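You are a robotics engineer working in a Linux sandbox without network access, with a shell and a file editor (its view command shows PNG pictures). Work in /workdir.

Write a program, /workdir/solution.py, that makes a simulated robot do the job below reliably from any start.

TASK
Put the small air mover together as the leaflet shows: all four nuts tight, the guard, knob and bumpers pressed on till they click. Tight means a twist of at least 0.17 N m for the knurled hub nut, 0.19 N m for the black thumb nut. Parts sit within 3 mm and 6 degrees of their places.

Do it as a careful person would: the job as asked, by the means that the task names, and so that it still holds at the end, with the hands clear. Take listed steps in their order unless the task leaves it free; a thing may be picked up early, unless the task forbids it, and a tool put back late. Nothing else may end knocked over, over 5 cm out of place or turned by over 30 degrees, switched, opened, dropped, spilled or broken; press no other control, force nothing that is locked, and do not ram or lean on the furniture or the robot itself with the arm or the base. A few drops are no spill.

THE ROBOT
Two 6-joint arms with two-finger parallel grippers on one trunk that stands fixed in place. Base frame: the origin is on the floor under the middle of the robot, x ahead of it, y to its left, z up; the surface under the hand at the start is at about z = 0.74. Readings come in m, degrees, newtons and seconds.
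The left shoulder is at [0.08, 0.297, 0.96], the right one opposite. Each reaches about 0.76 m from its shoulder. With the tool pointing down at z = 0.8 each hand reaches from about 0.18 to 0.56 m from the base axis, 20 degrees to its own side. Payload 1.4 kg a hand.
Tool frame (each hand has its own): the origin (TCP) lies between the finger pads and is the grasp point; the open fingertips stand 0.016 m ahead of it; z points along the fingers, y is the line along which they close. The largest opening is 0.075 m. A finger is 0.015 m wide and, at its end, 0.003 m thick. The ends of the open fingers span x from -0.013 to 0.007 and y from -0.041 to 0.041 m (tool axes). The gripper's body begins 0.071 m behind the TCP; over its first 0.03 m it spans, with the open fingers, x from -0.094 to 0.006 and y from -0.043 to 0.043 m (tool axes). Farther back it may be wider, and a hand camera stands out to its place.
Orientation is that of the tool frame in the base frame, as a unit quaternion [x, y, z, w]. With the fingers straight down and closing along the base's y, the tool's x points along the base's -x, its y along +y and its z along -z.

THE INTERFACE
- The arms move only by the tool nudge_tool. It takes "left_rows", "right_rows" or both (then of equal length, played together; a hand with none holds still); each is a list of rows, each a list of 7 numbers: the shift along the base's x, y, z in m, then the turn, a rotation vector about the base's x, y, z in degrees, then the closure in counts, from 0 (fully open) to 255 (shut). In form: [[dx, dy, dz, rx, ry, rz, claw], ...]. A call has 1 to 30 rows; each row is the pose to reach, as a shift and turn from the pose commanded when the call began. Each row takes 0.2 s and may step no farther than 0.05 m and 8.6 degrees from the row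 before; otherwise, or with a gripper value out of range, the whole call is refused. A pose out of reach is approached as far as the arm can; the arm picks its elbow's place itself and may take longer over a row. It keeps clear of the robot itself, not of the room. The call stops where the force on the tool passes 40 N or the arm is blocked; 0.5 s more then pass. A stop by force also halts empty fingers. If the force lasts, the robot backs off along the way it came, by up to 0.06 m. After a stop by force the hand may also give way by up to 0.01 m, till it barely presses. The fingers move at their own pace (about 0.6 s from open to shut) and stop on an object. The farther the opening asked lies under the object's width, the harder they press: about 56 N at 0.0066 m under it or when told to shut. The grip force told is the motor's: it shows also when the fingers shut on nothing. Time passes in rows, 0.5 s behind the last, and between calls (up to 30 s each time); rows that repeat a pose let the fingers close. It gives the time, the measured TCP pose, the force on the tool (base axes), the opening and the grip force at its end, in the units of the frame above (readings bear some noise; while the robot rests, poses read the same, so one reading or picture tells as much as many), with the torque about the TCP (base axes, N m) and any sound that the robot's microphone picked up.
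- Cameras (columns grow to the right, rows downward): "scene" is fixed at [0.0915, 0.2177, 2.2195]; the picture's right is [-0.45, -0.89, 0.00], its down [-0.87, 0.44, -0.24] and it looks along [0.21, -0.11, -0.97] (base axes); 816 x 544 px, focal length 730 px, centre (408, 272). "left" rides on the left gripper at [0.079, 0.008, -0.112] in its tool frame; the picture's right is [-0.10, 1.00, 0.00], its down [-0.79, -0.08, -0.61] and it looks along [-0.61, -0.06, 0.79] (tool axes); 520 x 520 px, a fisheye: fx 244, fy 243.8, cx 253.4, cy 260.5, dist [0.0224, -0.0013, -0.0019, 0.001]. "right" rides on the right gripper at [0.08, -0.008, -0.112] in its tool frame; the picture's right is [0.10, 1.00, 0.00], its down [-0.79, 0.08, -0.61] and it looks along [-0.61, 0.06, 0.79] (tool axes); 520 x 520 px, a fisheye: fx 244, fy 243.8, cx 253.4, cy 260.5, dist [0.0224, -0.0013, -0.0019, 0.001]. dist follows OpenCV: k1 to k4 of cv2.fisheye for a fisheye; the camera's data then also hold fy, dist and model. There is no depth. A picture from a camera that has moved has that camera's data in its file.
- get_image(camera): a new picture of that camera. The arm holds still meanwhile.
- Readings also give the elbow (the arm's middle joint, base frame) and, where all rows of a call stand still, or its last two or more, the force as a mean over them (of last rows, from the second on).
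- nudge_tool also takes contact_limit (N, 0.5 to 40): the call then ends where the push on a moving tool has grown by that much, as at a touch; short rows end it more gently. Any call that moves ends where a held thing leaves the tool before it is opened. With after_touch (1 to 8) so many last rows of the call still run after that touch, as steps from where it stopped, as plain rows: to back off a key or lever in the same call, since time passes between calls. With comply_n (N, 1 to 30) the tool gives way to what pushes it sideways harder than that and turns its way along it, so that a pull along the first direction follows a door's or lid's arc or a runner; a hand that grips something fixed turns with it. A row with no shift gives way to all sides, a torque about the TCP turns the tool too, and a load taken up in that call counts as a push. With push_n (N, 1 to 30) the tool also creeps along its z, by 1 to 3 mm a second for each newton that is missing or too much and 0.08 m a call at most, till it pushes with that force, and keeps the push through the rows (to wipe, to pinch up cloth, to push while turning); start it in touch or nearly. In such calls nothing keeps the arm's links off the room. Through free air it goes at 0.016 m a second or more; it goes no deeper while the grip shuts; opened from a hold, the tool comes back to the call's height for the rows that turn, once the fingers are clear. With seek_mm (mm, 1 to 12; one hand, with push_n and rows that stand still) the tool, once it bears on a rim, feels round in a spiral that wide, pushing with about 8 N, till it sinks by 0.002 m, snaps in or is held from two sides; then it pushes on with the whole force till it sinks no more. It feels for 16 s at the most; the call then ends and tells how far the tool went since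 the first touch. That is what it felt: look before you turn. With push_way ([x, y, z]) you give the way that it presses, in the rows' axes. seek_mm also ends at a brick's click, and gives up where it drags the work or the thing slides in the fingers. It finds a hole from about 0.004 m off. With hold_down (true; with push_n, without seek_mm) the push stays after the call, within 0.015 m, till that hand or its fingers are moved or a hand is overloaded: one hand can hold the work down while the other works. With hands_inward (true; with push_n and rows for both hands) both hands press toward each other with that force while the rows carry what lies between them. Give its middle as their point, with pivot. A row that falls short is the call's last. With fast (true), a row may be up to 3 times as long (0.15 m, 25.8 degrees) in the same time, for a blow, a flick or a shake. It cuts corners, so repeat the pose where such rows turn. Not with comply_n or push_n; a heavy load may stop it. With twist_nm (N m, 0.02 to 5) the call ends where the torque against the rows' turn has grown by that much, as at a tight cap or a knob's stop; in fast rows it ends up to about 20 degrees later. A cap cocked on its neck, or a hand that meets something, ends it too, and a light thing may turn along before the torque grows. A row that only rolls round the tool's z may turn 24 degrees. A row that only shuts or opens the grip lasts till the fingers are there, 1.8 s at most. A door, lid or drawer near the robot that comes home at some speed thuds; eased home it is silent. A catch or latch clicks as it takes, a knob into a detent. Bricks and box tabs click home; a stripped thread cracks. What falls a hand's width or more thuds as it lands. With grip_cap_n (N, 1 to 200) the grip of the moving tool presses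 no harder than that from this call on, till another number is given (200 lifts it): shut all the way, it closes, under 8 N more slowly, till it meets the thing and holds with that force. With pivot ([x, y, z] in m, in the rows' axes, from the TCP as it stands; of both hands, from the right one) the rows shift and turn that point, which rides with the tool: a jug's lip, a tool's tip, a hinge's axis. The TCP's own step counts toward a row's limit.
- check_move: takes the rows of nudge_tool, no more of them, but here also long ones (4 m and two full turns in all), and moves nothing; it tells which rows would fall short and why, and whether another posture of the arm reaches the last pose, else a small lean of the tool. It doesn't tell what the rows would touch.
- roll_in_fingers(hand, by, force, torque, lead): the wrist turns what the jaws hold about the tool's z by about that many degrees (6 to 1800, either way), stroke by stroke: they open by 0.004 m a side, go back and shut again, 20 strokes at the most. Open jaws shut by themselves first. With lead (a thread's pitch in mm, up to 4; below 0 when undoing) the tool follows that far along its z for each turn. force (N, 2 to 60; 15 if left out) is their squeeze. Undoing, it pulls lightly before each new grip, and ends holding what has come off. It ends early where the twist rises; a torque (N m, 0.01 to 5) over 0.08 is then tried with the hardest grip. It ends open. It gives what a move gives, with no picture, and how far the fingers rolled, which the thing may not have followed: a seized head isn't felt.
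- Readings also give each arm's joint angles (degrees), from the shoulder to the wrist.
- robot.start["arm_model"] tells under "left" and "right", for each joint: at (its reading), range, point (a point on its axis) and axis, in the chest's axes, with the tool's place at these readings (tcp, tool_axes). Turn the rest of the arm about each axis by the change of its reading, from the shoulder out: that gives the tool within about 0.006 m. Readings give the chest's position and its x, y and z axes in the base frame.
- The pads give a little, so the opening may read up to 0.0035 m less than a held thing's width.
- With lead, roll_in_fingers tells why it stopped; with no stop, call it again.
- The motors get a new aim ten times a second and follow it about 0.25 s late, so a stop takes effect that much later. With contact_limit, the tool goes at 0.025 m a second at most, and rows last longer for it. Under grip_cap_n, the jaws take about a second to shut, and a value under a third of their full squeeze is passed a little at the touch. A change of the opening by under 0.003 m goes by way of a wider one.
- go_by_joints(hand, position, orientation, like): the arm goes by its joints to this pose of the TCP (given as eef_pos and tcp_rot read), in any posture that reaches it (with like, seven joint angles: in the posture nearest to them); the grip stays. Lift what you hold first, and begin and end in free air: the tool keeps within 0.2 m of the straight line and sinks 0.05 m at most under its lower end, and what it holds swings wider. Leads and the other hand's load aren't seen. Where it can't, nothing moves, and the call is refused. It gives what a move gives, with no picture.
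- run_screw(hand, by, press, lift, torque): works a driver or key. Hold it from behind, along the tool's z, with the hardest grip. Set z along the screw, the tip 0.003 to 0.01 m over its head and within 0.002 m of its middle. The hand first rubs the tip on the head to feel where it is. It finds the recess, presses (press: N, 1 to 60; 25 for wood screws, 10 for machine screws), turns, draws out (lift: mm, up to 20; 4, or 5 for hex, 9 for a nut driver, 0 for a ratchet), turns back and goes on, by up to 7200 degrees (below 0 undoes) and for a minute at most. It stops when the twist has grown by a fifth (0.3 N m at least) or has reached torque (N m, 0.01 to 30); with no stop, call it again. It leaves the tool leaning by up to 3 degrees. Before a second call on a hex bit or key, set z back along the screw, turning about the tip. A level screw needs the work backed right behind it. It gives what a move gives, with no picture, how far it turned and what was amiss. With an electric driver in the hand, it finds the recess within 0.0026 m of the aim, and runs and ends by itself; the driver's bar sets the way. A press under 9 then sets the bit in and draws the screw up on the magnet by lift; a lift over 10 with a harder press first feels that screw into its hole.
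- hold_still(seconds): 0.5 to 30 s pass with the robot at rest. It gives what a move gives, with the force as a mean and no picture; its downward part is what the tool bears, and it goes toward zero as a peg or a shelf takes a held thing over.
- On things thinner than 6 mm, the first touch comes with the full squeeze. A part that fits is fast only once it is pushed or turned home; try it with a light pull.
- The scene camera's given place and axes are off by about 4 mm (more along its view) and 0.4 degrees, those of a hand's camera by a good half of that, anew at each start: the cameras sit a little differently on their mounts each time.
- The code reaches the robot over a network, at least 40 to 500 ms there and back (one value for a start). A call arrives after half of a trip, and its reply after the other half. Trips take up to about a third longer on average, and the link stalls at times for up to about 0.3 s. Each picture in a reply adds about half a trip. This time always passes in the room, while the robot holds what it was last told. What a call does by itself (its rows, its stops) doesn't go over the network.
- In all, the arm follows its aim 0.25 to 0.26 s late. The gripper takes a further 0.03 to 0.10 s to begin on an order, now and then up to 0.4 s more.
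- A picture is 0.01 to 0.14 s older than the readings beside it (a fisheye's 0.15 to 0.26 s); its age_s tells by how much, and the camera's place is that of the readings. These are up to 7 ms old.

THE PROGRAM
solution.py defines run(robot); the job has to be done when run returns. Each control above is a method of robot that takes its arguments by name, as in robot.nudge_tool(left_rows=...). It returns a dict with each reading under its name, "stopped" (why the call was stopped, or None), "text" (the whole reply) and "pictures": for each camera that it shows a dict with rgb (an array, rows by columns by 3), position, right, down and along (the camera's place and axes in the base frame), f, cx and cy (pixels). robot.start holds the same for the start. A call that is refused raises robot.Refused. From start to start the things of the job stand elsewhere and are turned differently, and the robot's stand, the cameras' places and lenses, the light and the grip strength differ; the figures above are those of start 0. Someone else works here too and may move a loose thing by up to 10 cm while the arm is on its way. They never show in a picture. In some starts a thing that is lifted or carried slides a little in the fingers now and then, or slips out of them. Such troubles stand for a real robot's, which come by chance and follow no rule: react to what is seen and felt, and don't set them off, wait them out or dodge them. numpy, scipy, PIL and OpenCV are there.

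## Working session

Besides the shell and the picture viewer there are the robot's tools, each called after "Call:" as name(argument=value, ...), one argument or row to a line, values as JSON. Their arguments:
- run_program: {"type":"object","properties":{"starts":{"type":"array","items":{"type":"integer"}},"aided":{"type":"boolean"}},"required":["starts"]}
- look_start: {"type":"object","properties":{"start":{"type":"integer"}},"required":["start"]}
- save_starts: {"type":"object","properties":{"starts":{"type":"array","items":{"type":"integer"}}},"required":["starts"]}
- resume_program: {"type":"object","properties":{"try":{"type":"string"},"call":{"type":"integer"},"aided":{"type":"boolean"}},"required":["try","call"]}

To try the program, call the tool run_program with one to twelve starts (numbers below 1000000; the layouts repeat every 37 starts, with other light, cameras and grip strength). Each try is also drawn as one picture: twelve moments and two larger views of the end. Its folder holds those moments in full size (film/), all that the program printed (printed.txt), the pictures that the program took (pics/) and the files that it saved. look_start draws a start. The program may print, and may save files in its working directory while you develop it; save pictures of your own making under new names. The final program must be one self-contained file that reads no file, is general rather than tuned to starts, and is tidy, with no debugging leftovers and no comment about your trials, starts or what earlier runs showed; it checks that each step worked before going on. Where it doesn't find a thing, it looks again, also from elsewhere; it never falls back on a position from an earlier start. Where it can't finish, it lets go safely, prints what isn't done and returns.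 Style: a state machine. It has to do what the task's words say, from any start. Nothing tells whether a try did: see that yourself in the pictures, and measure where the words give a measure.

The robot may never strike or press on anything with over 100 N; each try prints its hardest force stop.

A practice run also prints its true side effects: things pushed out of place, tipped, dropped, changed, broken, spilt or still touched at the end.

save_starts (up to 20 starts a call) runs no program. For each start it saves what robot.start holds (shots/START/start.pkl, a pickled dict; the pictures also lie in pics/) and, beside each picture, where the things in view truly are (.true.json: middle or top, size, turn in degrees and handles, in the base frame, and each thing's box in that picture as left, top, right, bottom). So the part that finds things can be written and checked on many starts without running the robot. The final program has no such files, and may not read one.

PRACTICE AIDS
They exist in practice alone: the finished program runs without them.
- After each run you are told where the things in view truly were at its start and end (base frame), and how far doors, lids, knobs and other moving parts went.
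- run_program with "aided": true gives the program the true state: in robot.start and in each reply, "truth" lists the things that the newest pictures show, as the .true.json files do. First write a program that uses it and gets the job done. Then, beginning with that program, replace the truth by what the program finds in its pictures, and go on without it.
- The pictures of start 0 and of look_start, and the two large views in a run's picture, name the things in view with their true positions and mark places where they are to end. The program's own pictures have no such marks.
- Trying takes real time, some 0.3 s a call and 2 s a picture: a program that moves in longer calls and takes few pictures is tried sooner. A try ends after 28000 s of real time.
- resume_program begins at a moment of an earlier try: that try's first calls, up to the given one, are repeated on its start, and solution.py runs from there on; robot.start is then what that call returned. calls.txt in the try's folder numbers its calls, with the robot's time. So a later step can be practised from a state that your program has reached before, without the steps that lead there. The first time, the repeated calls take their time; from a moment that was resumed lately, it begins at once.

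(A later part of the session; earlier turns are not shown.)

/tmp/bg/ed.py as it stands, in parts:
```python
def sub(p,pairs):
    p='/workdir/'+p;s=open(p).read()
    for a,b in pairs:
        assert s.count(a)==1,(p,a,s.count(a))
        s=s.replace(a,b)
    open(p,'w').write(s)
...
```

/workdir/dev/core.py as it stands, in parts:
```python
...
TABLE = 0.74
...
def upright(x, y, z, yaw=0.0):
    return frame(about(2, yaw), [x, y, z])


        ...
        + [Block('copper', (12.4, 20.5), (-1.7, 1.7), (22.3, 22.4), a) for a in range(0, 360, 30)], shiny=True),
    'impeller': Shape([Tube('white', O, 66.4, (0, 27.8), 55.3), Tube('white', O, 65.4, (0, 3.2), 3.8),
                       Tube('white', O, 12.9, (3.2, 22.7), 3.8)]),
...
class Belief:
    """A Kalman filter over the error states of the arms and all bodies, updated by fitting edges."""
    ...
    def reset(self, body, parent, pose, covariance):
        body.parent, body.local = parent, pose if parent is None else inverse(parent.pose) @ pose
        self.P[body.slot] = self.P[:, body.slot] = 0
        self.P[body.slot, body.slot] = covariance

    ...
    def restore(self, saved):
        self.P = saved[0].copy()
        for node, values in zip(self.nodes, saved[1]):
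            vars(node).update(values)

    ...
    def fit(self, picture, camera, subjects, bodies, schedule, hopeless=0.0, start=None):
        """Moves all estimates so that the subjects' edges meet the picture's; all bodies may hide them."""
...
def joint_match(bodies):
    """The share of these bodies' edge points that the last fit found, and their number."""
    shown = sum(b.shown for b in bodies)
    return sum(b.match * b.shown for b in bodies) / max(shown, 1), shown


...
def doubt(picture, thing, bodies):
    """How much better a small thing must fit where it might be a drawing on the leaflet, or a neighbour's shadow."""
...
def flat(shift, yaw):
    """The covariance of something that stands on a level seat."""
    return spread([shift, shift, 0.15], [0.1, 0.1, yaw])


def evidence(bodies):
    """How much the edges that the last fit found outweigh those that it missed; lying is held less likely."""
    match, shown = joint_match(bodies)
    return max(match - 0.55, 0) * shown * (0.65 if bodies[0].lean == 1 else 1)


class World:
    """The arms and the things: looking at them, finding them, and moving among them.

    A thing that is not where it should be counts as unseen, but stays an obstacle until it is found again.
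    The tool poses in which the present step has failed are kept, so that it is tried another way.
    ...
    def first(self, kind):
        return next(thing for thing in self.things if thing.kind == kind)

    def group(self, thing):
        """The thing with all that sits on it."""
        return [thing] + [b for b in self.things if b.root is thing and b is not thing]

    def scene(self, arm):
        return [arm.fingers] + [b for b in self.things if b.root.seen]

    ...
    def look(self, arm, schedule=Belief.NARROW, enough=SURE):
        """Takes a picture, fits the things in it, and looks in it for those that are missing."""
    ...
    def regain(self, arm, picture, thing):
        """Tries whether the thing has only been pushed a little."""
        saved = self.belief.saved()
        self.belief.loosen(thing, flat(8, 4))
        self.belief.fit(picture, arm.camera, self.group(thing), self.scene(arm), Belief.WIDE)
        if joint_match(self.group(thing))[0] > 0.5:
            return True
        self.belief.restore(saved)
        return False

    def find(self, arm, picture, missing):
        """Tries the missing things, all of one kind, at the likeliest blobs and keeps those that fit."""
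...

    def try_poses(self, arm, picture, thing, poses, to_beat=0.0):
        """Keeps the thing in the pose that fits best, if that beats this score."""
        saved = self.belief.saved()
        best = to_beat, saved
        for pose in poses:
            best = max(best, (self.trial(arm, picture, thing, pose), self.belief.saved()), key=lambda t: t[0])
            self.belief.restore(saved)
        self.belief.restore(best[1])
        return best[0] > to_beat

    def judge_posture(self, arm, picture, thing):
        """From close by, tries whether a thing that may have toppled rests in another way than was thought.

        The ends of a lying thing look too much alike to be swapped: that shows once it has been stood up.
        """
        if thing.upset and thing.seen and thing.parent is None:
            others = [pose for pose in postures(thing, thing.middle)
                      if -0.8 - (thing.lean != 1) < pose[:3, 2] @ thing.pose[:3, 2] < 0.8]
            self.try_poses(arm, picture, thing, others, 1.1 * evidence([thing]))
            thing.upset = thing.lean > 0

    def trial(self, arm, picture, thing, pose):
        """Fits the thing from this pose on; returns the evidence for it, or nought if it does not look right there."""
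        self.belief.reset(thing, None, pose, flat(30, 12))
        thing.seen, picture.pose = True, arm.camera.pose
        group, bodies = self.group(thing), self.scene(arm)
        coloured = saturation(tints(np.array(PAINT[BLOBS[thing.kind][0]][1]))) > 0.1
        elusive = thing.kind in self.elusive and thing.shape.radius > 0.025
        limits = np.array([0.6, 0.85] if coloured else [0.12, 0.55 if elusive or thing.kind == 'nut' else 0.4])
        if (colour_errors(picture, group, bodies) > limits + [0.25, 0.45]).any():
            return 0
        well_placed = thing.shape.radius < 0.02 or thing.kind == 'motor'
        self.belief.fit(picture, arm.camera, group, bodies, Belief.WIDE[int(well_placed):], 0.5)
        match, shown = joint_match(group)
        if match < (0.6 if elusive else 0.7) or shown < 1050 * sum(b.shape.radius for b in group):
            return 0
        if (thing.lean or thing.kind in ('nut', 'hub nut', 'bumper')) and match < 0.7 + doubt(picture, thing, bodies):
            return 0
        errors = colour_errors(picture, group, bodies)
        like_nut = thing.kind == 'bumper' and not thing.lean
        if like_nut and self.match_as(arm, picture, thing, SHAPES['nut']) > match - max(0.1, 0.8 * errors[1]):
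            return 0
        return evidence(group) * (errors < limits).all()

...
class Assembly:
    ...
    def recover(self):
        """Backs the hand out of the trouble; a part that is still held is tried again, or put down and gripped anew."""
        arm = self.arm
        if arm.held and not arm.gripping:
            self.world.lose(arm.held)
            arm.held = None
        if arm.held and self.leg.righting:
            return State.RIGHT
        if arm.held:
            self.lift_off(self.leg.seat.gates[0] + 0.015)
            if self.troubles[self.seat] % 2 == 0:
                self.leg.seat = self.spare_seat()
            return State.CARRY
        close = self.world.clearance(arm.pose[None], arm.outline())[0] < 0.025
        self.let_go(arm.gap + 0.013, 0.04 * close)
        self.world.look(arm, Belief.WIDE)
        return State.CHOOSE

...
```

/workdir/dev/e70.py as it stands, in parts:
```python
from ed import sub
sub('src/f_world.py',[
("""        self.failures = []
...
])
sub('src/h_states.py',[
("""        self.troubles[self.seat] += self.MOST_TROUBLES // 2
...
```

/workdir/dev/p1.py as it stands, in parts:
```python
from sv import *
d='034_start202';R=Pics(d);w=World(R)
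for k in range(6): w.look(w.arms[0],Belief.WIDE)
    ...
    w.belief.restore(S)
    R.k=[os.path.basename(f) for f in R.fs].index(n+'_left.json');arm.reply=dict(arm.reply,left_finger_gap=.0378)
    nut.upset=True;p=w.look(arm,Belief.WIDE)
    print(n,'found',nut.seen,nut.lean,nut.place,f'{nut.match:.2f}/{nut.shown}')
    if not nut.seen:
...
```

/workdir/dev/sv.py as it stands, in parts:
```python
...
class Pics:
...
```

```bash
cd /workdir/dev && export OMP_NUM_THREADS=1 OPENBLAS_NUM_THREADS=1 && echo "upside-down margins:"; awk '$7==0 && $17>0 {printf "%s %.2f\n",$3,$17-$8}' p2.txt | sort -k2 -n -r | head -8 | tr '\n' ';'; cat > e71.py <<'E'
from ed import sub
sub('src/f_world.py',[
('''(0.65 if bodies[0].lean == 1 else 1)
''','''(0.65 if bodies[0].lean == 1 else 1)


def neatness(bodies):
    """The share of its edges that a thing has shown, a little less if it does not stand upright."""
    return joint_match(bodies)[0] - (0, 0.03, 0.02)[bodies[0].lean]
'''),
('''    def try_poses(self, arm, picture, thing, poses, to_beat=0.0):
        """Keeps the thing in the pose that fits best, if that beats this score."""
        saved = self.belief.saved()
        best = to_beat, saved
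        for pose in poses:
            best = max(best, (self.trial(arm, picture, thing, pose), self.belief.saved()), key=lambda t: t[0])
            self.belief.restore(saved)
''','''    def try_poses(self, arm, picture, thing, poses, score=evidence, to_beat=0.0):
        """Keeps the thing in the pose that fits best, if that beats this score."""
        saved = self.belief.saved()
        best = to_beat, saved
        for pose in poses:
            if self.trial(arm, picture, thing, pose):
                best = max(best, (score(self.group(thing)), self.belief.saved()), key=lambda t: t[0])
            self.belief.restore(saved)
'''),
("others, 1.1 * evidence([thing]))","others, neatness, neatness([thing]) + 0.01)"),
('''        """Fits the thing from this pose on; returns the evidence for it, or nought if it does not look right there."""
        self.belief.reset(thing, None, pose, flat(30, 12))
''','''        """Fits the thing from this pose on; returns whether it looks right there."""
        self.belief.reset(thing, None, pose, flat(30, 12))
        doubtful = not thing.seen and (thing.lean or thing.kind in ('nut', 'hub nut', 'bumper'))
'''),
('''+ [0.25, 0.45]).any():
            return 0
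''','''+ [0.25, 0.45]).any():
            return False
'''),
('''for b in group):
            return 0
        if (thing.lean or thing.kind in ('nut', 'hub nut', 'bumper')) and match < 0.7 + doubt(picture, thing, bodies):
            return 0
''','''for b in group):
            return False
        if doubtful and match < 0.7 + doubt(picture, thing, bodies):
            return False
'''),
('''            return 0
        return evidence(group) * (errors < limits).all()
''','''            return False
        return (errors < limits).all()
'''),
])
sub('src/h_states.py',[
('''or put down and gripped anew."""
        arm = self.arm
''','''or put down and gripped anew."""
        arm = self.arm
        if self.leg:
            self.leg.part.upset = True
''')])
E
PYTHONPATH=. python e71.py && python build.py && python lint.py core.py | tail -8; cat > p3.py <<'E'
from sv import *
d='034_start202';R=Pics(d);w=World(R)
for k in range(6): w.look(w.arms[0],Belief.WIDE)
arm=w.arms[0];nut=w.first('hub nut')
for b in w.things:
    if b.kind in('lower','mount','motor','impeller','hub nut'): b.seen=False
S=w.belief.saved()
for n in '199 307 309 421 423 542 544 642 644'.split():
    w.belief.restore(S)
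    R.k=[os.path.basename(f) for f in R.fs].index(n+'_left.json');arm.reply=dict(arm.reply,left_finger_gap=.0378)
    nut.upset=True;p=w.look(arm,Belief.WIDE)
    at=nut.middle if nut.seen else arm.pose[:3,3]+arm.pose[:3,2]*.009
    w.belief.reset(nut,None,upright(*at[:2],TABLE),flat(8,8));nut.seen=True
    w.belief.fit(p,arm.camera,[nut],w.scene(arm),Belief.WIDE);m=nut.match
    w.judge_posture(arm,p,nut);l=nut.lean;w.judge_posture(arm,p,nut)
    print(n,f'{m:.2f} ->',l,nut.lean,f'{nut.match:.2f}',nut.pose[:3,2],nut.upset)
E
python p3.py & sed -i 's/^core.doubt.*//; s/^        m0,e0,l0=.*/        m0,l0=t.match,t.lean;t.upset=True;w.judge_posture(arm,p,t);print(d,n1,t.kind.replace(" ",""),tr[0]["tilt"] if tr else -1,l0,t.lean,round(m0,2),round(t.match,2),flush=True);continue/' p2.py; python sv.py q 034_start213 034_start200 034_start215 | cut -c1-200; wait
L=$(cd ../runs; ls -d */log.pkl | cut -d/ -f1 | sort -r | head -22); A=$(echo $L | tr ' ' '\n' | awk 'NR%2==0'); B=$(echo $L | tr ' ' '\n' | awk 'NR%2==1')
timeout 200 python p2.py $A > p2a.txt 2>&1 & timeout 200 python p2.py $B > p2b.txt 2>&1; wait; cat p2a.txt p2b.txt | wc -l;  cat p2a.txt p2b.txt | awk '$5!=$6' | head -20; python dry.py 0 1 0 3 20 | tail -3 | cut -c1-200
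```

```text
upside-down margins:
capacitor 0.03;capacitor 0.02;capacitor 0.01;capacitor 0.00;capacitor 0.00;capacitor -0.01;capacitor -0.01;capacitor -0.01;unused ['_', '__init__', 'arrange', 'choose', 'drag', 'feel', 'finish', 'grasp', 'recover', 'screw', 'search', 'survey']
undefined ['trouble']
long lines []
[]
199 0.70 -> 1 1 0.79 [ 0.48 -0.88 -0.  ] True
307 0.67 -> 1 1 0.79 [ 0.99 -0.11 -0.  ] True
309 0.47 -> 1 1 0.80 [ 0.99 -0.13 -0.  ] True
421 0.67 -> 1 1 0.77 [ 0.96 -0.28 -0.  ] True
423 0.68 -> 1 1 0.80 [ 0.96 -0.28 -0.  ] True
542 0.47 -> 1 1 0.84 [ 1.   -0.09 -0.  ] True
544 0.47 -> 1 1 0.79 [ 1.   -0.09 -0.  ] True
642 0.76 -> 0 0 0.76 [ 0. -0.  1.] False
644 0.78 -> 0 0 0.78 [0. 0. 1.] False
034_start213 16 unseen [] [('n', 0, 0.58, 0.06), ('n', 0, 0.51, 0.15), ('n', 0, 0.23, 0.07), ('b', 0, 0.6, 0.17), ('b', 0, 0.33, 0.4), ('b', 0, 0.25, 0.53)]
034_start200 12 unseen [] [('n', 0, 0.37, 0.1), ('n', 0, 0.45, 0.25), ('n', 0, 0.37, 0.3), ('b', 0, 0.48, 0.12), ('b', 0, 0.48, 0.18), ('b', 0, 0.45, 0.4)]
034_start215 12 unseen [] [('n', 0, 0.39, 0.16), ('n', 0, 0.36, 0.1), ('n', 0, 0.33, 0.0), ('b', 0, 0.44, 0.18), ('b', 0, 0.57, 0.43), ('b', 0, 0.42, 0.3)]
220
024_start87 103 hubnut -1 2 0 0.49 0.78
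028_start35 653 bumper 0 1 0 0.42 0.78
028_start35 749 bumper 0 1 0 0.62 0.86
OK   (3, 0, 0) cpu10  
OK   (20, 0, 0) cpu7  
```

```bash
cd /workdir/dev && export OMP_NUM_THREADS=1 OPENBLAS_NUM_THREADS=1 && cat > e72.py <<'E'
from ed import sub
sub('src/f_world.py',[("(0, 0.03, 0.02)[bodies[0].lean]","0.015 * (bodies[0].lean > 0)"),("neatness([thing]) + 0.01)","neatness([thing]) + 0.025)")])
E
PYTHONPATH=. python e72.py && python build.py && python lint.py core.py | tail -3 && python p3.py | cut -c1-30 && cd .. && cp dev/core.py solution.py && cp dev/core.py dev/core_038.py && cp -r src src_v14 && diff dev/core_034.py solution.py | grep '^>' | cut -c1-130; grep -n "open(\|import \|/workdir" solution.py
```

```text
undefined ['trouble']
long lines []
[]
199 0.70 -> 1 1 0.79 [ 0.48 -0
307 0.67 -> 1 1 0.79 [ 0.99 -0
309 0.47 -> 1 1 0.80 [ 0.99 -0
421 0.67 -> 1 1 0.77 [ 0.96 -0
423 0.68 -> 1 1 0.80 [ 0.96 -0
542 0.47 -> 1 1 0.84 [ 1.   -0
544 0.47 -> 1 1 0.79 [ 1.   -0
642 0.76 -> 0 0 0.76 [ 0. -0. 
644 0.78 -> 0 0 0.78 [0. 0. 1.
> def neatness(bodies):
>     """The share of its edges that a thing has shown, a little less if it does not stand upright."""
>     return joint_match(bodies)[0] - 0.015 * (bodies[0].lean > 0)
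> 
> 
>     Less is asked of elusive things: of the guard, which merges with its shadow, and of large ones sought in vain.
>         self.failures, self.elusive = [], {'guard'}
>     def try_poses(self, arm, picture, thing, poses, score=evidence, to_beat=0.0):
>             if self.trial(arm, picture, thing, pose):
>                 best = max(best, (score(self.group(thing)), self.belief.saved()), key=lambda t: t[0])
>             self.try_poses(arm, picture, thing, others, neatness, neatness([thing]) + 0.025)
>         """Fits the thing from this pose on; returns whether it looks right there."""
>         doubtful = not thing.seen and (thing.lean or thing.kind in ('nut', 'hub nut', 'bumper'))
>         elusive = thing.kind in self.elusive and thing.shape.radius > 0.025
>         limits = np.array([0.6, 0.85] if coloured else [0.12, 0.55 if elusive or thing.kind == 'nut' else 0.4])
>             return False
>         if match < (0.6 if elusive else 0.7) or shown < 1050 * sum(b.shape.radius for b in group):
>             return False
>         if doubtful and match < 0.7 + doubt(picture, thing, bodies):
>             return False
>             return False
>         return (errors < limits).all()
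>         world.elusive.add(self.wanted)
>         if self.leg:
>             self.leg.part.upset = True
8:import collections
9:import contextlib
10:import enum
11:import functools
12:import itertools
13:from dataclasses import dataclass, field, replace
15:import cv2
16:import numpy as np
17:from scipy import linalg, ndimage, signal
18:from scipy.spatial.transform import Rotation
```

Call:
run_program(
  starts=[239,250,224,225,229,232,236,242,246,248,253,256],
  aided=false,
)

```text
start 239: the program ran to its end; ended at 791 s after 398 calls; force stops 0; side effects: none; picture: runs/038_start239/film.png
truly, at the start (base frame, m): lower fan shell middle [0.521, 0.031, 0.792], turned -89.0 degrees; rubber motor mount middle [0.43, 0.527, 0.747], turned 3.0 degrees; rubber motor mount middle [0.396, 0.396, 0.747], turned -25.0 degrees; rubber motor mount middle [0.441, 0.566, 0.747], turned -91.0 degrees; fan motor middle [0.412, -0.251, 0.771], turned -135.0 degrees; white impeller middle [0.646, -0.206, 0.754], turned 121.0 degrees; green capacitor middle [0.525, -0.304, 0.763], turned 81.0 degrees; snout grille middle [0.635, -0.335, 0.784], turned -90.0 degrees; upper fan shell middle [0.631, 0.355, 0.771], turned 83.0 degrees; knurled hub nut middle [0.357, -0.042, 0.747], turned 167.0 degrees; inlet guard middle [0.503, -0.399, 0.753], turned -177.0 degrees; yellow speed knob middle [0.482, 0.33, 0.749], turned -67.0 degrees; black thumb nut middle [0.617, 0.194, 0.748], turned 89.0 degrees; black thumb nut middle [0.477, 0.382, 0.748], turned 106.0 degrees; black thumb nut middle [0.333, 0.344, 0.748], turned 33.0 degrees; rubber bumper middle [0.481, 0.188, 0.749], turned 9.0 degrees
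truly, at the end (base frame, m): lower fan shell middle [0.437, 0.029, 0.792], turned -73.0 degrees; rubber motor mount middle [0.423, 0.087, 0.754], turned -74.0 degrees; rubber motor mount middle [0.494, 0.071, 0.754], turned -67.0 degrees; fan motor middle [0.464, 0.061, 0.792], turned -73.0 degrees; white impeller middle [0.454, 0.058, 0.803], turned 155.0 degrees; green capacitor middle [0.525, -0.304, 0.763], turned 81.0 degrees; snout grille middle [0.635, -0.335, 0.784], turned -90.0 degrees; upper fan shell middle [0.631, 0.355, 0.771], turned 83.0 degrees; knurled hub nut middle [0.445, 0.018, 0.798], turned 150.0 degrees; inlet guard middle [0.503, -0.399, 0.753], turned -177.0 degrees; yellow speed knob middle [0.482, 0.33, 0.749], turned -67.0 degrees; black thumb nut middle [0.617, 0.194, 0.748], turned 89.0 degrees; black thumb nut middle [0.477, 0.382, 0.748], turned 106.0 degrees; black thumb nut middle [0.333, 0.344, 0.748], turned 33.0 degrees; rubber bumper middle [0.481, 0.188, 0.749], turned 9.0 degrees; rubber bumper middle [0.387, 0.194, 0.749], turned -170.0 degrees
hub nut, carry: the left arm was stopped on its way
hub nut, search: the hub nut is not to be found
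hub nut, search: the hub nut is not to be found
Not done: hub nut, knob, capacitor, grille, upper, nut, nut, nut, bumper, bumper, bumper, guard

start 250: the program ran to its end; ended at 1155 s after 673 calls; force stops 0; side effects: none; picture: runs/038_start250/film.png
truly, at the start (base frame, m): lower fan shell middle [0.41, -0.021, 0.792], turned -90.0 degrees; rubber motor mount middle [0.26, 0.123, 0.747], turned -172.0 degrees; rubber motor mount middle [0.314, 0.34, 0.747], turned 62.0 degrees; rubber motor mount middle [0.248, 0.377, 0.747], turned -161.0 degrees; fan motor middle [0.335, -0.21, 0.771], turned 88.0 degrees; white impeller middle [0.52, -0.265, 0.754], turned 127.0 degrees; green capacitor middle [0.459, -0.43, 0.763], turned -176.0 degrees; snout grille middle [0.535, -0.385, 0.784], turned -90.0 degrees; upper fan shell middle [0.604, 0.389, 0.771], turned 50.0 degrees; knurled hub nut middle [0.303, -0.311, 0.747], turned -162.0 degrees; inlet guard middle [0.359, -0.447, 0.753], turned 85.0 degrees; yellow speed knob middle [0.397, 0.173, 0.749], turned -88.0 degrees; black thumb nut middle [0.229, 0.069, 0.748], turned 178.0 degrees; black thumb nut middle [0.58, 0.056, 0.748], turned -6.0 degrees; black thumb nut middle [0.514, 0.147, 0.748], turned -18.0 degrees; rubber bumper middle [0.248, 0.528, 0.749], turned -145.0 degrees
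truly, at the end (base frame, m): lower fan shell middle [0.388, 0.001, 0.792], turned -74.0 degrees; fan motor middle [0.403, 0.019, 0.792], turned 165.0 degrees; white impeller middle [0.406, 0.03, 0.803], turned 163.0 degrees; green capacitor middle [0.3, -0.023, 0.779], turned -129.0 degrees; snout grille middle [0.491, -0.078, 0.786], turned -74.0 degrees; upper fan shell middle [0.403, 0.005, 0.815], turned -75.0 degrees; knurled hub nut middle [0.405, 0.029, 0.819], turned -170.0 degrees; inlet guard middle [0.406, 0.029, 0.853], turned 155.0 degrees; yellow speed knob middle [0.313, -0.069, 0.783], turned -75.0 degrees; black thumb nut middle [0.304, 0.037, 0.839], turned 95.0 degrees; black thumb nut middle [0.424, -0.071, 0.839], turned -40.0 degrees; black thumb nut middle [0.463, 0.113, 0.839], turned -64.0 degrees; rubber bumper middle [0.365, -0.031, 0.841], turned 46.0 degrees; rubber bumper middle [0.479, 0.023, 0.841], turned -141.0 degrees; rubber bumper middle [0.375, 0.095, 0.841], turned -32.0 degrees
The air mover is assembled.

start 224: the program ran to its end; ended at 1357 s after 720 calls; force stops 0; side effects: none; picture: runs/038_start224/film.png
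truly, at the start (base frame, m): lower fan shell middle [0.574, -0.033, 0.792], turned 177.0 degrees; rubber motor mount middle [0.379, 0.4, 0.747], turned 134.0 degrees; rubber motor mount middle [0.481, 0.368, 0.747], turned 123.0 degrees; rubber motor mount middle [0.436, 0.113, 0.747], turned -180.0 degrees; fan motor middle [0.409, -0.299, 0.771], turned 176.0 degrees; white impeller middle [0.581, -0.266, 0.754], turned -17.0 degrees; green capacitor middle [0.567, -0.475, 0.763], turned 1.0 degrees; snout grille middle [0.635, -0.435, 0.784], turned -90.0 degrees; upper fan shell middle [0.582, 0.222, 0.771], turned -92.0 degrees; knurled hub nut middle [0.337, -0.09, 0.747], turned -179.0 degrees; inlet guard middle [0.467, -0.457, 0.753], turned -179.0 degrees; yellow speed knob middle [0.392, 0.205, 0.749], turned 92.0 degrees; black thumb nut middle [0.414, -0.087, 0.748], turned -70.0 degrees; black thumb nut middle [0.425, 0.282, 0.748], turned 129.0 degrees; black thumb nut middle [0.39, 0.045, 0.748], turned 64.0 degrees; rubber bumper middle [0.435, 0.409, 0.749], turned -52.0 degrees
truly, at the end (base frame, m): lower fan shell middle [0.427, -0.033, 0.792], turned -64.0 degrees; fan motor middle [0.438, -0.012, 0.792], turned 176.0 degrees; white impeller middle [0.438, -0.001, 0.803], turned 26.0 degrees; green capacitor middle [0.344, -0.073, 0.779], turned 59.0 degrees; snout grille middle [0.542, -0.091, 0.786], turned -64.0 degrees; upper fan shell middle [0.441, -0.025, 0.815], turned -63.0 degrees; knurled hub nut middle [0.439, -0.002, 0.819], turned -101.0 degrees; inlet guard middle [0.439, -0.001, 0.853], turned -116.0 degrees; yellow speed knob middle [0.365, -0.116, 0.783], turned -63.0 degrees; black thumb nut middle [0.475, -0.097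, 0.839], turned -108.0 degrees; black thumb nut middle [0.337, -0.013, 0.839], turned -64.0 degrees; rubber bumper middle [0.41, -0.068, 0.841], turned -172.0 degrees; rubber bumper middle [0.395, 0.057, 0.841], turned -139.0 degrees; rubber bumper middle [0.511, 0.007, 0.841], turned -85.0 degrees
The air mover is assembled.

start 225: the program ran to its end; ended at 1270 s after 749 calls; force stops 0; side effects: none; picture: runs/038_start225/film.png
truly, at the start (base frame, m): lower fan shell middle [0.533, -0.123, 0.792], turned 88.0 degrees; rubber motor mount middle [0.54, 0.242, 0.747], turned 80.0 degrees; rubber motor mount middle [0.363, -0.094, 0.747], turned -58.0 degrees; rubber motor mount middle [0.301, -0.057, 0.747], turned -155.0 degrees; fan motor middle [0.325, -0.522, 0.771], turned -55.0 degrees; white impeller middle [0.431, -0.33, 0.754], turned 86.0 degrees; green capacitor middle [0.318, -0.391, 0.763], turned -68.0 degrees; snout grille middle [0.585, -0.485, 0.784], turned -90.0 degrees; upper fan shell middle [0.707, 0.205, 0.771], turned -3.0 degrees; knurled hub nut middle [0.318, -0.323, 0.747], turned -12.0 degrees; inlet guard middle [0.492, -0.568, 0.753], turned 81.0 degrees; yellow speed knob middle [0.372, -0.173, 0.749], turned -139.0 degrees; black thumb nut middle [0.446, 0.271, 0.748], turned 121.0 degrees; black thumb nut middle [0.351, 0.028, 0.748], turned -84.0 degrees; black thumb nut middle [0.479, 0.093, 0.748], turned 58.0 degrees; rubber bumper middle [0.36, 0.096, 0.749], turned -7.0 degrees
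truly, at the end (base frame, m): lower fan shell middle [0.409, -0.078, 0.792], turned -28.0 degrees; fan motor middle [0.405, -0.037, 0.792], turned -29.0 degrees; white impeller middle [0.4, -0.046, 0.803], turned 123.0 degrees; green capacitor middle [0.365, -0.159, 0.779], turned 9.0 degrees; upper fan shell middle [0.416, -0.064, 0.815], turned -28.0 degrees; knurled hub nut middle [0.4, -0.046, 0.819], turned 14.0 degrees; inlet guard middle [0.4, -0.046, 0.853], turned 158.0 degrees; yellow speed knob middle [0.407, -0.182, 0.783], turned -28.0 degrees; black thumb nut middle [0.324, -0.114, 0.839], turned 53.0 degrees; black thumb nut middle [0.379, 0.054, 0.839], turned -137.0 degrees; black thumb nut middle [0.485, -0.102, 0.839], turned -72.0 degrees; rubber bumper middle [0.455, 0.003, 0.841], turned -11.0 degrees; rubber bumper middle [0.331, -0.024, 0.841], turned -84.0 degrees; rubber bumper middle [0.416, -0.117, 0.841], turned 81.0 degrees
The air mover is assembled.

start 229: the program ran to its end; ended at 1330 s after 752 calls; force stops 0; side effects: none; picture: runs/038_start229/film.png
truly, at the start (base frame, m): lower fan shell middle [0.49, -0.087, 0.792], turned -94.0 degrees; rubber motor mount middle [0.327, 0.16, 0.747], turned 9.0 degrees; rubber motor mount middle [0.288, 0.238, 0.747], turned -62.0 degrees; rubber motor mount middle [0.509, 0.083, 0.747], turned 162.0 degrees; fan motor middle [0.404, -0.29, 0.771], turned 76.0 degrees; white impeller middle [0.576, -0.316, 0.754], turned 125.0 degrees; green capacitor middle [0.304, -0.468, 0.763], turned -86.0 degrees; snout grille middle [0.585, -0.435, 0.784], turned -90.0 degrees; upper fan shell middle [0.539, 0.358, 0.771], turned -73.0 degrees; knurled hub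 nut middle [0.301, -0.179, 0.747], turned 85.0 degrees; inlet guard middle [0.391, -0.437, 0.753], turned -89.0 degrees; yellow speed knob middle [0.439, 0.103, 0.749], turned -160.0 degrees; black thumb nut middle [0.304, 0.291, 0.748], turned -38.0 degrees; black thumb nut middle [0.586, 0.083, 0.748], turned 133.0 degrees; black thumb nut middle [0.485, 0.164, 0.748], turned 137.0 degrees; rubber bumper middle [0.372, 0.232, 0.749], turned -92.0 degrees
truly, at the end (base frame, m): lower fan shell middle [0.405, -0.041, 0.792], turned -77.0 degrees; fan motor middle [0.42, -0.024, 0.792], turned 162.0 degrees; white impeller middle [0.423, -0.014, 0.803], turned 163.0 degrees; green capacitor middle [0.314, -0.061, 0.779], turned -33.0 degrees; snout grille middle [0.503, -0.125, 0.786], turned -77.0 degrees; upper fan shell middle [0.42, -0.038, 0.815], turned -77.0 degrees; knurled hub nut middle [0.423, -0.014, 0.819], turned 65.0 degrees; inlet guard middle [0.424, -0.014, 0.853], turned -33.0 degrees; yellow speed knob middle [0.325, -0.107, 0.783], turned -78.0 degrees; black thumb nut middle [0.322, -0.001, 0.839], turned -93.0 degrees; black thumb nut middle [0.437, -0.115, 0.839], turned -120.0 degrees; black thumb nut middle [0.485, 0.067, 0.839], turned 104.0 degrees; rubber bumper middle [0.395, 0.053, 0.841], turned -139.0 degrees; rubber bumper middle [0.379, -0.072, 0.841], turned -169.0 degrees; rubber bumper middle [0.496, -0.023, 0.841], turned 69.0 degrees
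The air mover is assembled.

start 232: the program ran to its end; ended at 1902 s after 1340 calls; force stops 0; side effects: none; picture: runs/038_start232/film.png
truly, at the start (base frame, m): lower fan shell middle [0.645, -0.118, 0.792], turned 178.0 degrees; rubber motor mount middle [0.461, 0.35, 0.747], turned -100.0 degrees; rubber motor mount middle [0.655, 0.366, 0.747], turned 138.0 degrees; rubber motor mount middle [0.44, 0.061, 0.747], turned 72.0 degrees; fan motor middle [0.487, -0.318, 0.771], turned 86.0 degrees; white impeller middle [0.631, -0.351, 0.754], turned -179.0 degrees; green capacitor middle [0.519, -0.424, 0.763], turned -64.0 degrees; snout grille middle [0.685, -0.435, 0.784], turned -90.0 degrees; upper fan shell middle [0.673, 0.21, 0.771], turned -173.0 degrees; knurled hub nut middle [0.48, -0.103, 0.747], turned 96.0 degrees; inlet guard middle [0.476, -0.563, 0.753], turned -80.0 degrees; yellow speed knob middle [0.582, 0.052, 0.749], turned -175.0 degrees; black thumb nut middle [0.467, 0.267, 0.748], turned -176.0 degrees; black thumb nut middle [0.397, -0.1, 0.748], turned -125.0 degrees; black thumb nut middle [0.441, 0.447, 0.748], turned -133.0 degrees; rubber bumper middle [0.502, 0.446, 0.749], turned 50.0 degrees
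truly, at the end (base frame, m): lower fan shell middle [0.483, -0.099, 0.792], turned -171.0 degrees; white impeller middle [0.509, -0.119, 0.803], turned -165.0 degrees; green capacitor middle [0.469, -0.008, 0.779], turned 31.0 degrees; snout grille middle [0.394, -0.192, 0.786], turned 9.0 degrees; upper fan shell middle [0.486, -0.114, 0.815], turned -171.0 degrees; knurled hub nut middle [0.509, -0.119, 0.819], turned -29.0 degrees; inlet guard middle [0.51, -0.119, 0.853], turned -27.0 degrees; yellow speed knob middle [0.421, -0.016, 0.783], turned -170.0 degrees; black thumb nut middle [0.586, -0.185, 0.839], turned 85.0 degrees; black thumb nut middle [0.407, -0.126, 0.839], turned -150.0 degrees; black thumb nut middle [0.528, -0.019, 0.839], turned 125.0 degrees; rubber bumper middle [0.455, -0.071, 0.841], turned -15.0 degrees; rubber bumper middle [0.579, -0.095, 0.841], turned -36.0 degrees; rubber bumper middle [0.496, -0.19, 0.841], turned -145.0 degrees
hub nut, insert: the part does not go home on its seat
hub nut, insert: the part does not go home on its seat
grille, insert: the part does not go home on its seat
grille, insert: the part does not go home on its seat
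grille, insert: the part does not go home on its seat
grille, insert: the part does not go home on its seat
grille, insert: the part does not go home on its seat
grille, insert: the part does not go home on its seat
grille, align: the part does not come in line with its seat
nut, insert: the part does not go home on its seat
The air mover is assembled.

start 236: the program ran to its end; ended at 1443 s after 777 calls; force stops 0; side effects: none; picture: runs/038_start236/film.png
truly, at the start (base frame, m): lower fan shell middle [0.442, -0.11, 0.792], turned -90.0 degrees; rubber motor mount middle [0.435, 0.14, 0.747], turned 144.0 degrees; rubber motor mount middle [0.676, -0.042, 0.747], turned 154.0 degrees; rubber motor mount middle [0.3, 0.385, 0.747], turned -143.0 degrees; fan motor middle [0.371, -0.315, 0.771], turned 118.0 degrees; white impeller middle [0.651, -0.306, 0.754], turned -174.0 degrees; green capacitor middle [0.324, -0.408, 0.763], turned 155.0 degrees; snout grille middle [0.585, -0.485, 0.784], turned -90.0 degrees; upper fan shell middle [0.677, 0.263, 0.771], turned -163.0 degrees; knurled hub nut middle [0.461, -0.263, 0.747], turned -164.0 degrees; inlet guard middle [0.468, -0.571, 0.753], turned -170.0 degrees; yellow speed knob middle [0.338, 0.202, 0.749], turned 106.0 degrees; black thumb nut middle [0.295, -0.202, 0.748], turned 175.0 degrees; black thumb nut middle [0.616, -0.105, 0.748], turned -103.0 degrees; black thumb nut middle [0.351, 0.064, 0.748], turned 86.0 degrees; rubber bumper middle [0.317, 0.292, 0.749], turned -117.0 degrees
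truly, at the end (base frame, m): lower fan shell middle [0.398, -0.043, 0.792], turned -74.0 degrees; fan motor middle [0.412, -0.025, 0.792], turned 165.0 degrees; white impeller middle [0.415, -0.015, 0.803], turned -143.0 degrees; green capacitor middle [0.309, -0.067, 0.779], turned -150.0 degrees; snout grille middle [0.5, -0.122, 0.786], turned -75.0 degrees; upper fan shell middle [0.412, -0.038, 0.815], turned -74.0 degrees; knurled hub nut middle [0.415, -0.015, 0.819], turned 134.0 degrees; inlet guard middle [0.414, -0.014, 0.853], turned -95.0 degrees; yellow speed knob middle [0.322, -0.114, 0.783], turned -75.0 degrees; black thumb nut middle [0.433, -0.115, 0.839], turned 136.0 degrees; black thumb nut middle [0.313, -0.007, 0.839], turned -107.0 degrees; black thumb nut middle [0.472, 0.069, 0.839], turned 54.0 degrees; rubber bumper middle [0.373, -0.075, 0.841], turned -127.0 degrees; rubber bumper middle [0.383, 0.051, 0.841], turned -121.0 degrees; rubber bumper middle [0.487, -0.02, 0.841], turned 4.0 degrees
bumper, carry: the left arm was stopped on its way
The air mover is assembled.

start 242: the program ran to its end; ended at 1152 s after 657 calls; force stops 0; side effects: none; picture: runs/038_start242/film.png
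truly, at the start (base frame, m): lower fan shell middle [0.437, -0.03, 0.792], turned 88.0 degrees; rubber motor mount middle [0.388, 0.256, 0.747], turned -52.0 degrees; rubber motor mount middle [0.281, 0.31, 0.747], turned -35.0 degrees; rubber motor mount middle [0.36, 0.305, 0.747], turned -100.0 degrees; fan motor middle [0.436, -0.287, 0.771], turned -50.0 degrees; white impeller middle [0.633, -0.281, 0.754], turned 96.0 degrees; green capacitor middle [0.661, -0.44, 0.763], turned 87.0 degrees; snout grille middle [0.585, -0.435, 0.784], turned -90.0 degrees; upper fan shell middle [0.533, 0.238, 0.771], turned -89.0 degrees; knurled hub nut middle [0.325, -0.194, 0.747], turned -71.0 degrees; inlet guard middle [0.464, -0.468, 0.753], turned 179.0 degrees; yellow speed knob middle [0.47, 0.436, 0.749], turned -46.0 degrees; black thumb nut middle [0.352, 0.358, 0.748], turned -120.0 degrees; black thumb nut middle [0.333, 0.425, 0.748], turned 107.0 degrees; black thumb nut middle [0.286, -0.118, 0.748], turned 23.0 degrees; rubber bumper middle [0.351, 0.196, 0.749], turned -131.0 degrees
truly, at the end (base frame, m): lower fan shell middle [0.437, -0.03, 0.792], turned 87.0 degrees; fan motor middle [0.418, -0.042, 0.792], turned -33.0 degrees; white impeller middle [0.412, -0.051, 0.803], turned 118.0 degrees; green capacitor middle [0.529, -0.035, 0.779], turned 150.0 degrees; upper fan shell middle [0.423, -0.029, 0.815], turned 87.0 degrees; knurled hub nut middle [0.412, -0.051, 0.819], turned -73.0 degrees; inlet guard middle [0.413, -0.052, 0.853], turned -125.0 degrees; yellow speed knob middle [0.531, 0.013, 0.783], turned 87.0 degrees; black thumb nut middle [0.331, -0.113, 0.839], turned 152.0 degrees; black thumb nut middle [0.506, -0.09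, 0.839], turned -7.0 degrees; black thumb nut middle [0.426, 0.05, 0.839], turned 38.0 degrees; rubber bumper middle [0.422, -0.124, 0.841], turned -174.0 degrees; rubber bumper middle [0.346, -0.023, 0.841], turned 18.0 degrees; rubber bumper middle [0.471, -0.007, 0.841], turned -180.0 degrees
The air mover is assembled.

start 246: the program ran to its end; ended at 2045 s after 964 calls; force stops 0; side effects: none; picture: runs/038_start246/film.png
truly, at the start (base frame, m): lower fan shell middle [0.558, -0.07, 0.792], turned -88.0 degrees; rubber motor mount middle [0.412, 0.298, 0.747], turned 111.0 degrees; rubber motor mount middle [0.409, -0.041, 0.747], turned 130.0 degrees; rubber motor mount middle [0.61, 0.412, 0.747], turned 162.0 degrees; fan motor middle [0.499, -0.305, 0.771], turned 162.0 degrees; white impeller middle [0.665, -0.283, 0.754], turned -2.0 degrees; green capacitor middle [0.469, -0.218, 0.763], turned 167.0 degrees; snout grille middle [0.685, -0.435, 0.784], turned -90.0 degrees; upper fan shell middle [0.639, 0.228, 0.771], turned -92.0 degrees; knurled hub nut middle [0.763, -0.384, 0.747], turned -13.0 degrees; inlet guard middle [0.544, -0.451, 0.753], turned 173.0 degrees; yellow speed knob middle [0.467, 0.224, 0.749], turned -85.0 degrees; black thumb nut middle [0.535, 0.48, 0.748], turned 4.0 degrees; black thumb nut middle [0.492, 0.08, 0.748], turned 51.0 degrees; black thumb nut middle [0.403, 0.15, 0.748], turned 0.0 degrees; rubber bumper middle [0.441, 0.082, 0.749], turned 8.0 degrees
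truly, at the end (base frame, m): lower fan shell middle [0.492, -0.094, 0.792], turned -32.0 degrees; white impeller middle [0.485, -0.062, 0.803], turned 17.0 degrees; green capacitor middle [0.442, -0.172, 0.779], turned -161.0 degrees; upper fan shell middle [0.499, -0.081, 0.815], turned -32.0 degrees; inlet guard middle [0.485, -0.062, 0.853], turned -135.0 degrees; yellow speed knob middle [0.483, -0.197, 0.783], turned -31.0 degrees; black thumb nut middle [0.567, -0.123, 0.839], turned 74.0 degrees; black thumb nut middle [0.471, 0.039, 0.839], turned -50.0 degrees; rubber bumper middle [0.417, -0.035, 0.841], turned -50.0 degrees; rubber bumper middle [0.542, -0.016, 0.841], turned -100.0 degrees; rubber bumper middle [0.495, -0.134, 0.841], turned -10.0 degrees
grille, grasp: the part is not between the fingers
bumper, grasp: the part is not between the fingers
The air mover is assembled.

start 248: the program ran to its end; ended at 1349 s after 843 calls; force stops 0; side effects: none; picture: runs/038_start248/film.png
truly, at the start (base frame, m): lower fan shell middle [0.583, -0.147, 0.792], turned 10.0 degrees; rubber motor mount middle [0.512, 0.101, 0.747], turned 7.0 degrees; rubber motor mount middle [0.492, 0.175, 0.747], turned 63.0 degrees; rubber motor mount middle [0.578, 0.045, 0.747], turned -12.0 degrees; fan motor middle [0.47, -0.366, 0.771], turned -75.0 degrees; white impeller middle [0.638, -0.425, 0.754], turned -62.0 degrees; green capacitor middle [0.407, -0.479, 0.763], turned -17.0 degrees; snout grille middle [0.685, -0.535, 0.784], turned -90.0 degrees; upper fan shell middle [0.759, 0.192, 0.771], turned 103.0 degrees; knurled hub nut middle [0.416, -0.636, 0.747], turned 127.0 degrees; inlet guard middle [0.604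, -0.659, 0.753], turned 124.0 degrees; yellow speed knob middle [0.42, 0.213, 0.749], turned 138.0 degrees; black thumb nut middle [0.434, 0.06, 0.748], turned -17.0 degrees; black thumb nut middle [0.398, -0.043, 0.748], turned -125.0 degrees; black thumb nut middle [0.42, -0.157, 0.748], turned -157.0 degrees; rubber bumper middle [0.463, 0.304, 0.749], turned -111.0 degrees
truly, at the end (base frame, m): lower fan shell middle [0.467, -0.127, 0.792], turned -36.0 degrees; white impeller middle [0.463, -0.095, 0.803], turned -31.0 degrees; green capacitor middle [0.412, -0.202, 0.779], turned 62.0 degrees; snout grille middle [0.596, -0.125, 0.786], turned -36.0 degrees; upper fan shell middle [0.476, -0.115, 0.815], turned -36.0 degrees; inlet guard middle [0.463, -0.095, 0.853], turned 179.0 degrees; yellow speed knob middle [0.451, -0.23, 0.783], turned -35.0 degrees; black thumb nut middle [0.455, 0.007, 0.839], turned -162.0 degrees; black thumb nut middle [0.378, -0.152, 0.839], turned 163.0 degrees; black thumb nut middle [0.54, -0.161, 0.839], turned 137.0 degrees; rubber bumper middle [0.468, -0.168, 0.841], turned -63.0 degrees; rubber bumper middle [0.397, -0.064, 0.841], turned -106.0 degrees; rubber bumper middle [0.523, -0.054, 0.841], turned -106.0 degrees
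The air mover is assembled.

start 253: the program ran to its end; ended at 1395 s after 707 calls; force stops 0; side effects: none; picture: runs/038_start253/film.png
truly, at the start (base frame, m): lower fan shell middle [0.461, -0.097, 0.792], turned -91.0 degrees; rubber motor mount middle [0.353, 0.054, 0.747], turned -168.0 degrees; rubber motor mount middle [0.332, 0.13, 0.747], turned -50.0 degrees; rubber motor mount middle [0.322, 0.379, 0.747], turned -79.0 degrees; fan motor middle [0.398, -0.305, 0.771], turned 164.0 degrees; white impeller middle [0.644, -0.304, 0.754], turned -9.0 degrees; green capacitor middle [0.296, -0.492, 0.763], turned -33.0 degrees; snout grille middle [0.585, -0.435, 0.784], turned -90.0 degrees; upper fan shell middle [0.611, 0.264, 0.771], turned 88.0 degrees; knurled hub nut middle [0.298, -0.286, 0.747], turned 24.0 degrees; inlet guard middle [0.415, -0.49, 0.753], turned -25.0 degrees; yellow speed knob middle [0.547, 0.063, 0.749], turned 89.0 degrees; black thumb nut middle [0.374, 0.323, 0.748], turned 146.0 degrees; black thumb nut middle [0.625, -0.013, 0.748], turned -53.0 degrees; black thumb nut middle [0.432, 0.332, 0.748], turned -10.0 degrees; rubber bumper middle [0.331, 0.262, 0.749], turned -64.0 degrees
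truly, at the end (base frame, m): lower fan shell middle [0.397, -0.008, 0.792], turned -59.0 degrees; fan motor middle [0.406, 0.013, 0.792], turned 180.0 degrees; white impeller middle [0.406, 0.024, 0.803], turned 36.0 degrees; green capacitor middle [0.318, -0.055, 0.779], turned 33.0 degrees; snout grille middle [0.516, -0.057, 0.786], turned -59.0 degrees; upper fan shell middle [0.41, 0.0, 0.815], turned -59.0 degrees; knurled hub nut middle [0.406, 0.024, 0.819], turned 82.0 degrees; inlet guard middle [0.406, 0.024, 0.853], turned 46.0 degrees; yellow speed knob middle [0.342, -0.096, 0.783], turned -59.0 degrees; black thumb nut middle [0.306, 0.005, 0.839], turned 51.0 degrees; black thumb nut middle [0.45, -0.068, 0.839], turned -95.0 degrees; black thumb nut middle [0.439, 0.12, 0.839], turned -80.0 degrees; rubber bumper middle [0.359, 0.08, 0.841], turned -89.0 degrees; rubber bumper middle [0.382, -0.045, 0.841], turned 136.0 degrees; rubber bumper middle [0.478, 0.038, 0.841], turned 105.0 degrees
The air mover is assembled.

start 256: the program ran to its end; ended at 1246 s after 778 calls; force stops 0; side effects: none; picture: runs/038_start256/film.png
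truly, at the start (base frame, m): lower fan shell middle [0.548, -0.039, 0.792], turned -171.0 degrees; rubber motor mount middle [0.366, 0.135, 0.747], turned 165.0 degrees; rubber motor mount middle [0.46, 0.182, 0.747], turned -1.0 degrees; rubber motor mount middle [0.45, 0.313, 0.747], turned 114.0 degrees; fan motor middle [0.337, -0.296, 0.771], turned 27.0 degrees; white impeller middle [0.527, -0.284, 0.754], turned -103.0 degrees; green capacitor middle [0.326, -0.502, 0.763], turned -98.0 degrees; snout grille middle [0.585, -0.435, 0.784], turned -90.0 degrees; upper fan shell middle [0.646, 0.239, 0.771], turned 89.0 degrees; knurled hub nut middle [0.374, -0.069, 0.747], turned 82.0 degrees; inlet guard middle [0.458, -0.482, 0.753], turned -105.0 degrees; yellow speed knob middle [0.365, 0.035, 0.749], turned 81.0 degrees; black thumb nut middle [0.325, 0.377, 0.748], turned 11.0 degrees; black thumb nut middle [0.303, -0.155, 0.748], turned 138.0 degrees; black thumb nut middle [0.306, 0.005, 0.748], turned 149.0 degrees; rubber bumper middle [0.39, 0.087, 0.749], turned 163.0 degrees
truly, at the end (base frame, m): lower fan shell middle [0.405, -0.015, 0.792], turned -65.0 degrees; fan motor middle [0.409, 0.022, 0.792], turned 55.0 degrees; white impeller middle [0.418, 0.016, 0.803], turned -54.0 degrees; green capacitor middle [0.321, -0.054, 0.779], turned -34.0 degrees; snout grille middle [0.52, -0.076, 0.786], turned -64.0 degrees; upper fan shell middle [0.419, -0.009, 0.815], turned -65.0 degrees; knurled hub nut middle [0.418, 0.016, 0.819], turned 19.0 degrees; inlet guard middle [0.417, 0.015, 0.853], turned -29.0 degrees; yellow speed knob middle [0.342, -0.097, 0.783], turned -65.0 degrees; black thumb nut middle [0.452, -0.081, 0.839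], turned 99.0 degrees; black thumb nut middle [0.316, 0.006, 0.839], turned 100.0 degrees; rubber bumper middle [0.49, 0.021, 0.841], turned -177.0 degrees; rubber bumper middle [0.375, 0.074, 0.841], turned 14.0 degrees; rubber bumper middle [0.386, -0.052, 0.841], turned 88.0 degrees
The air mover is assembled.
```

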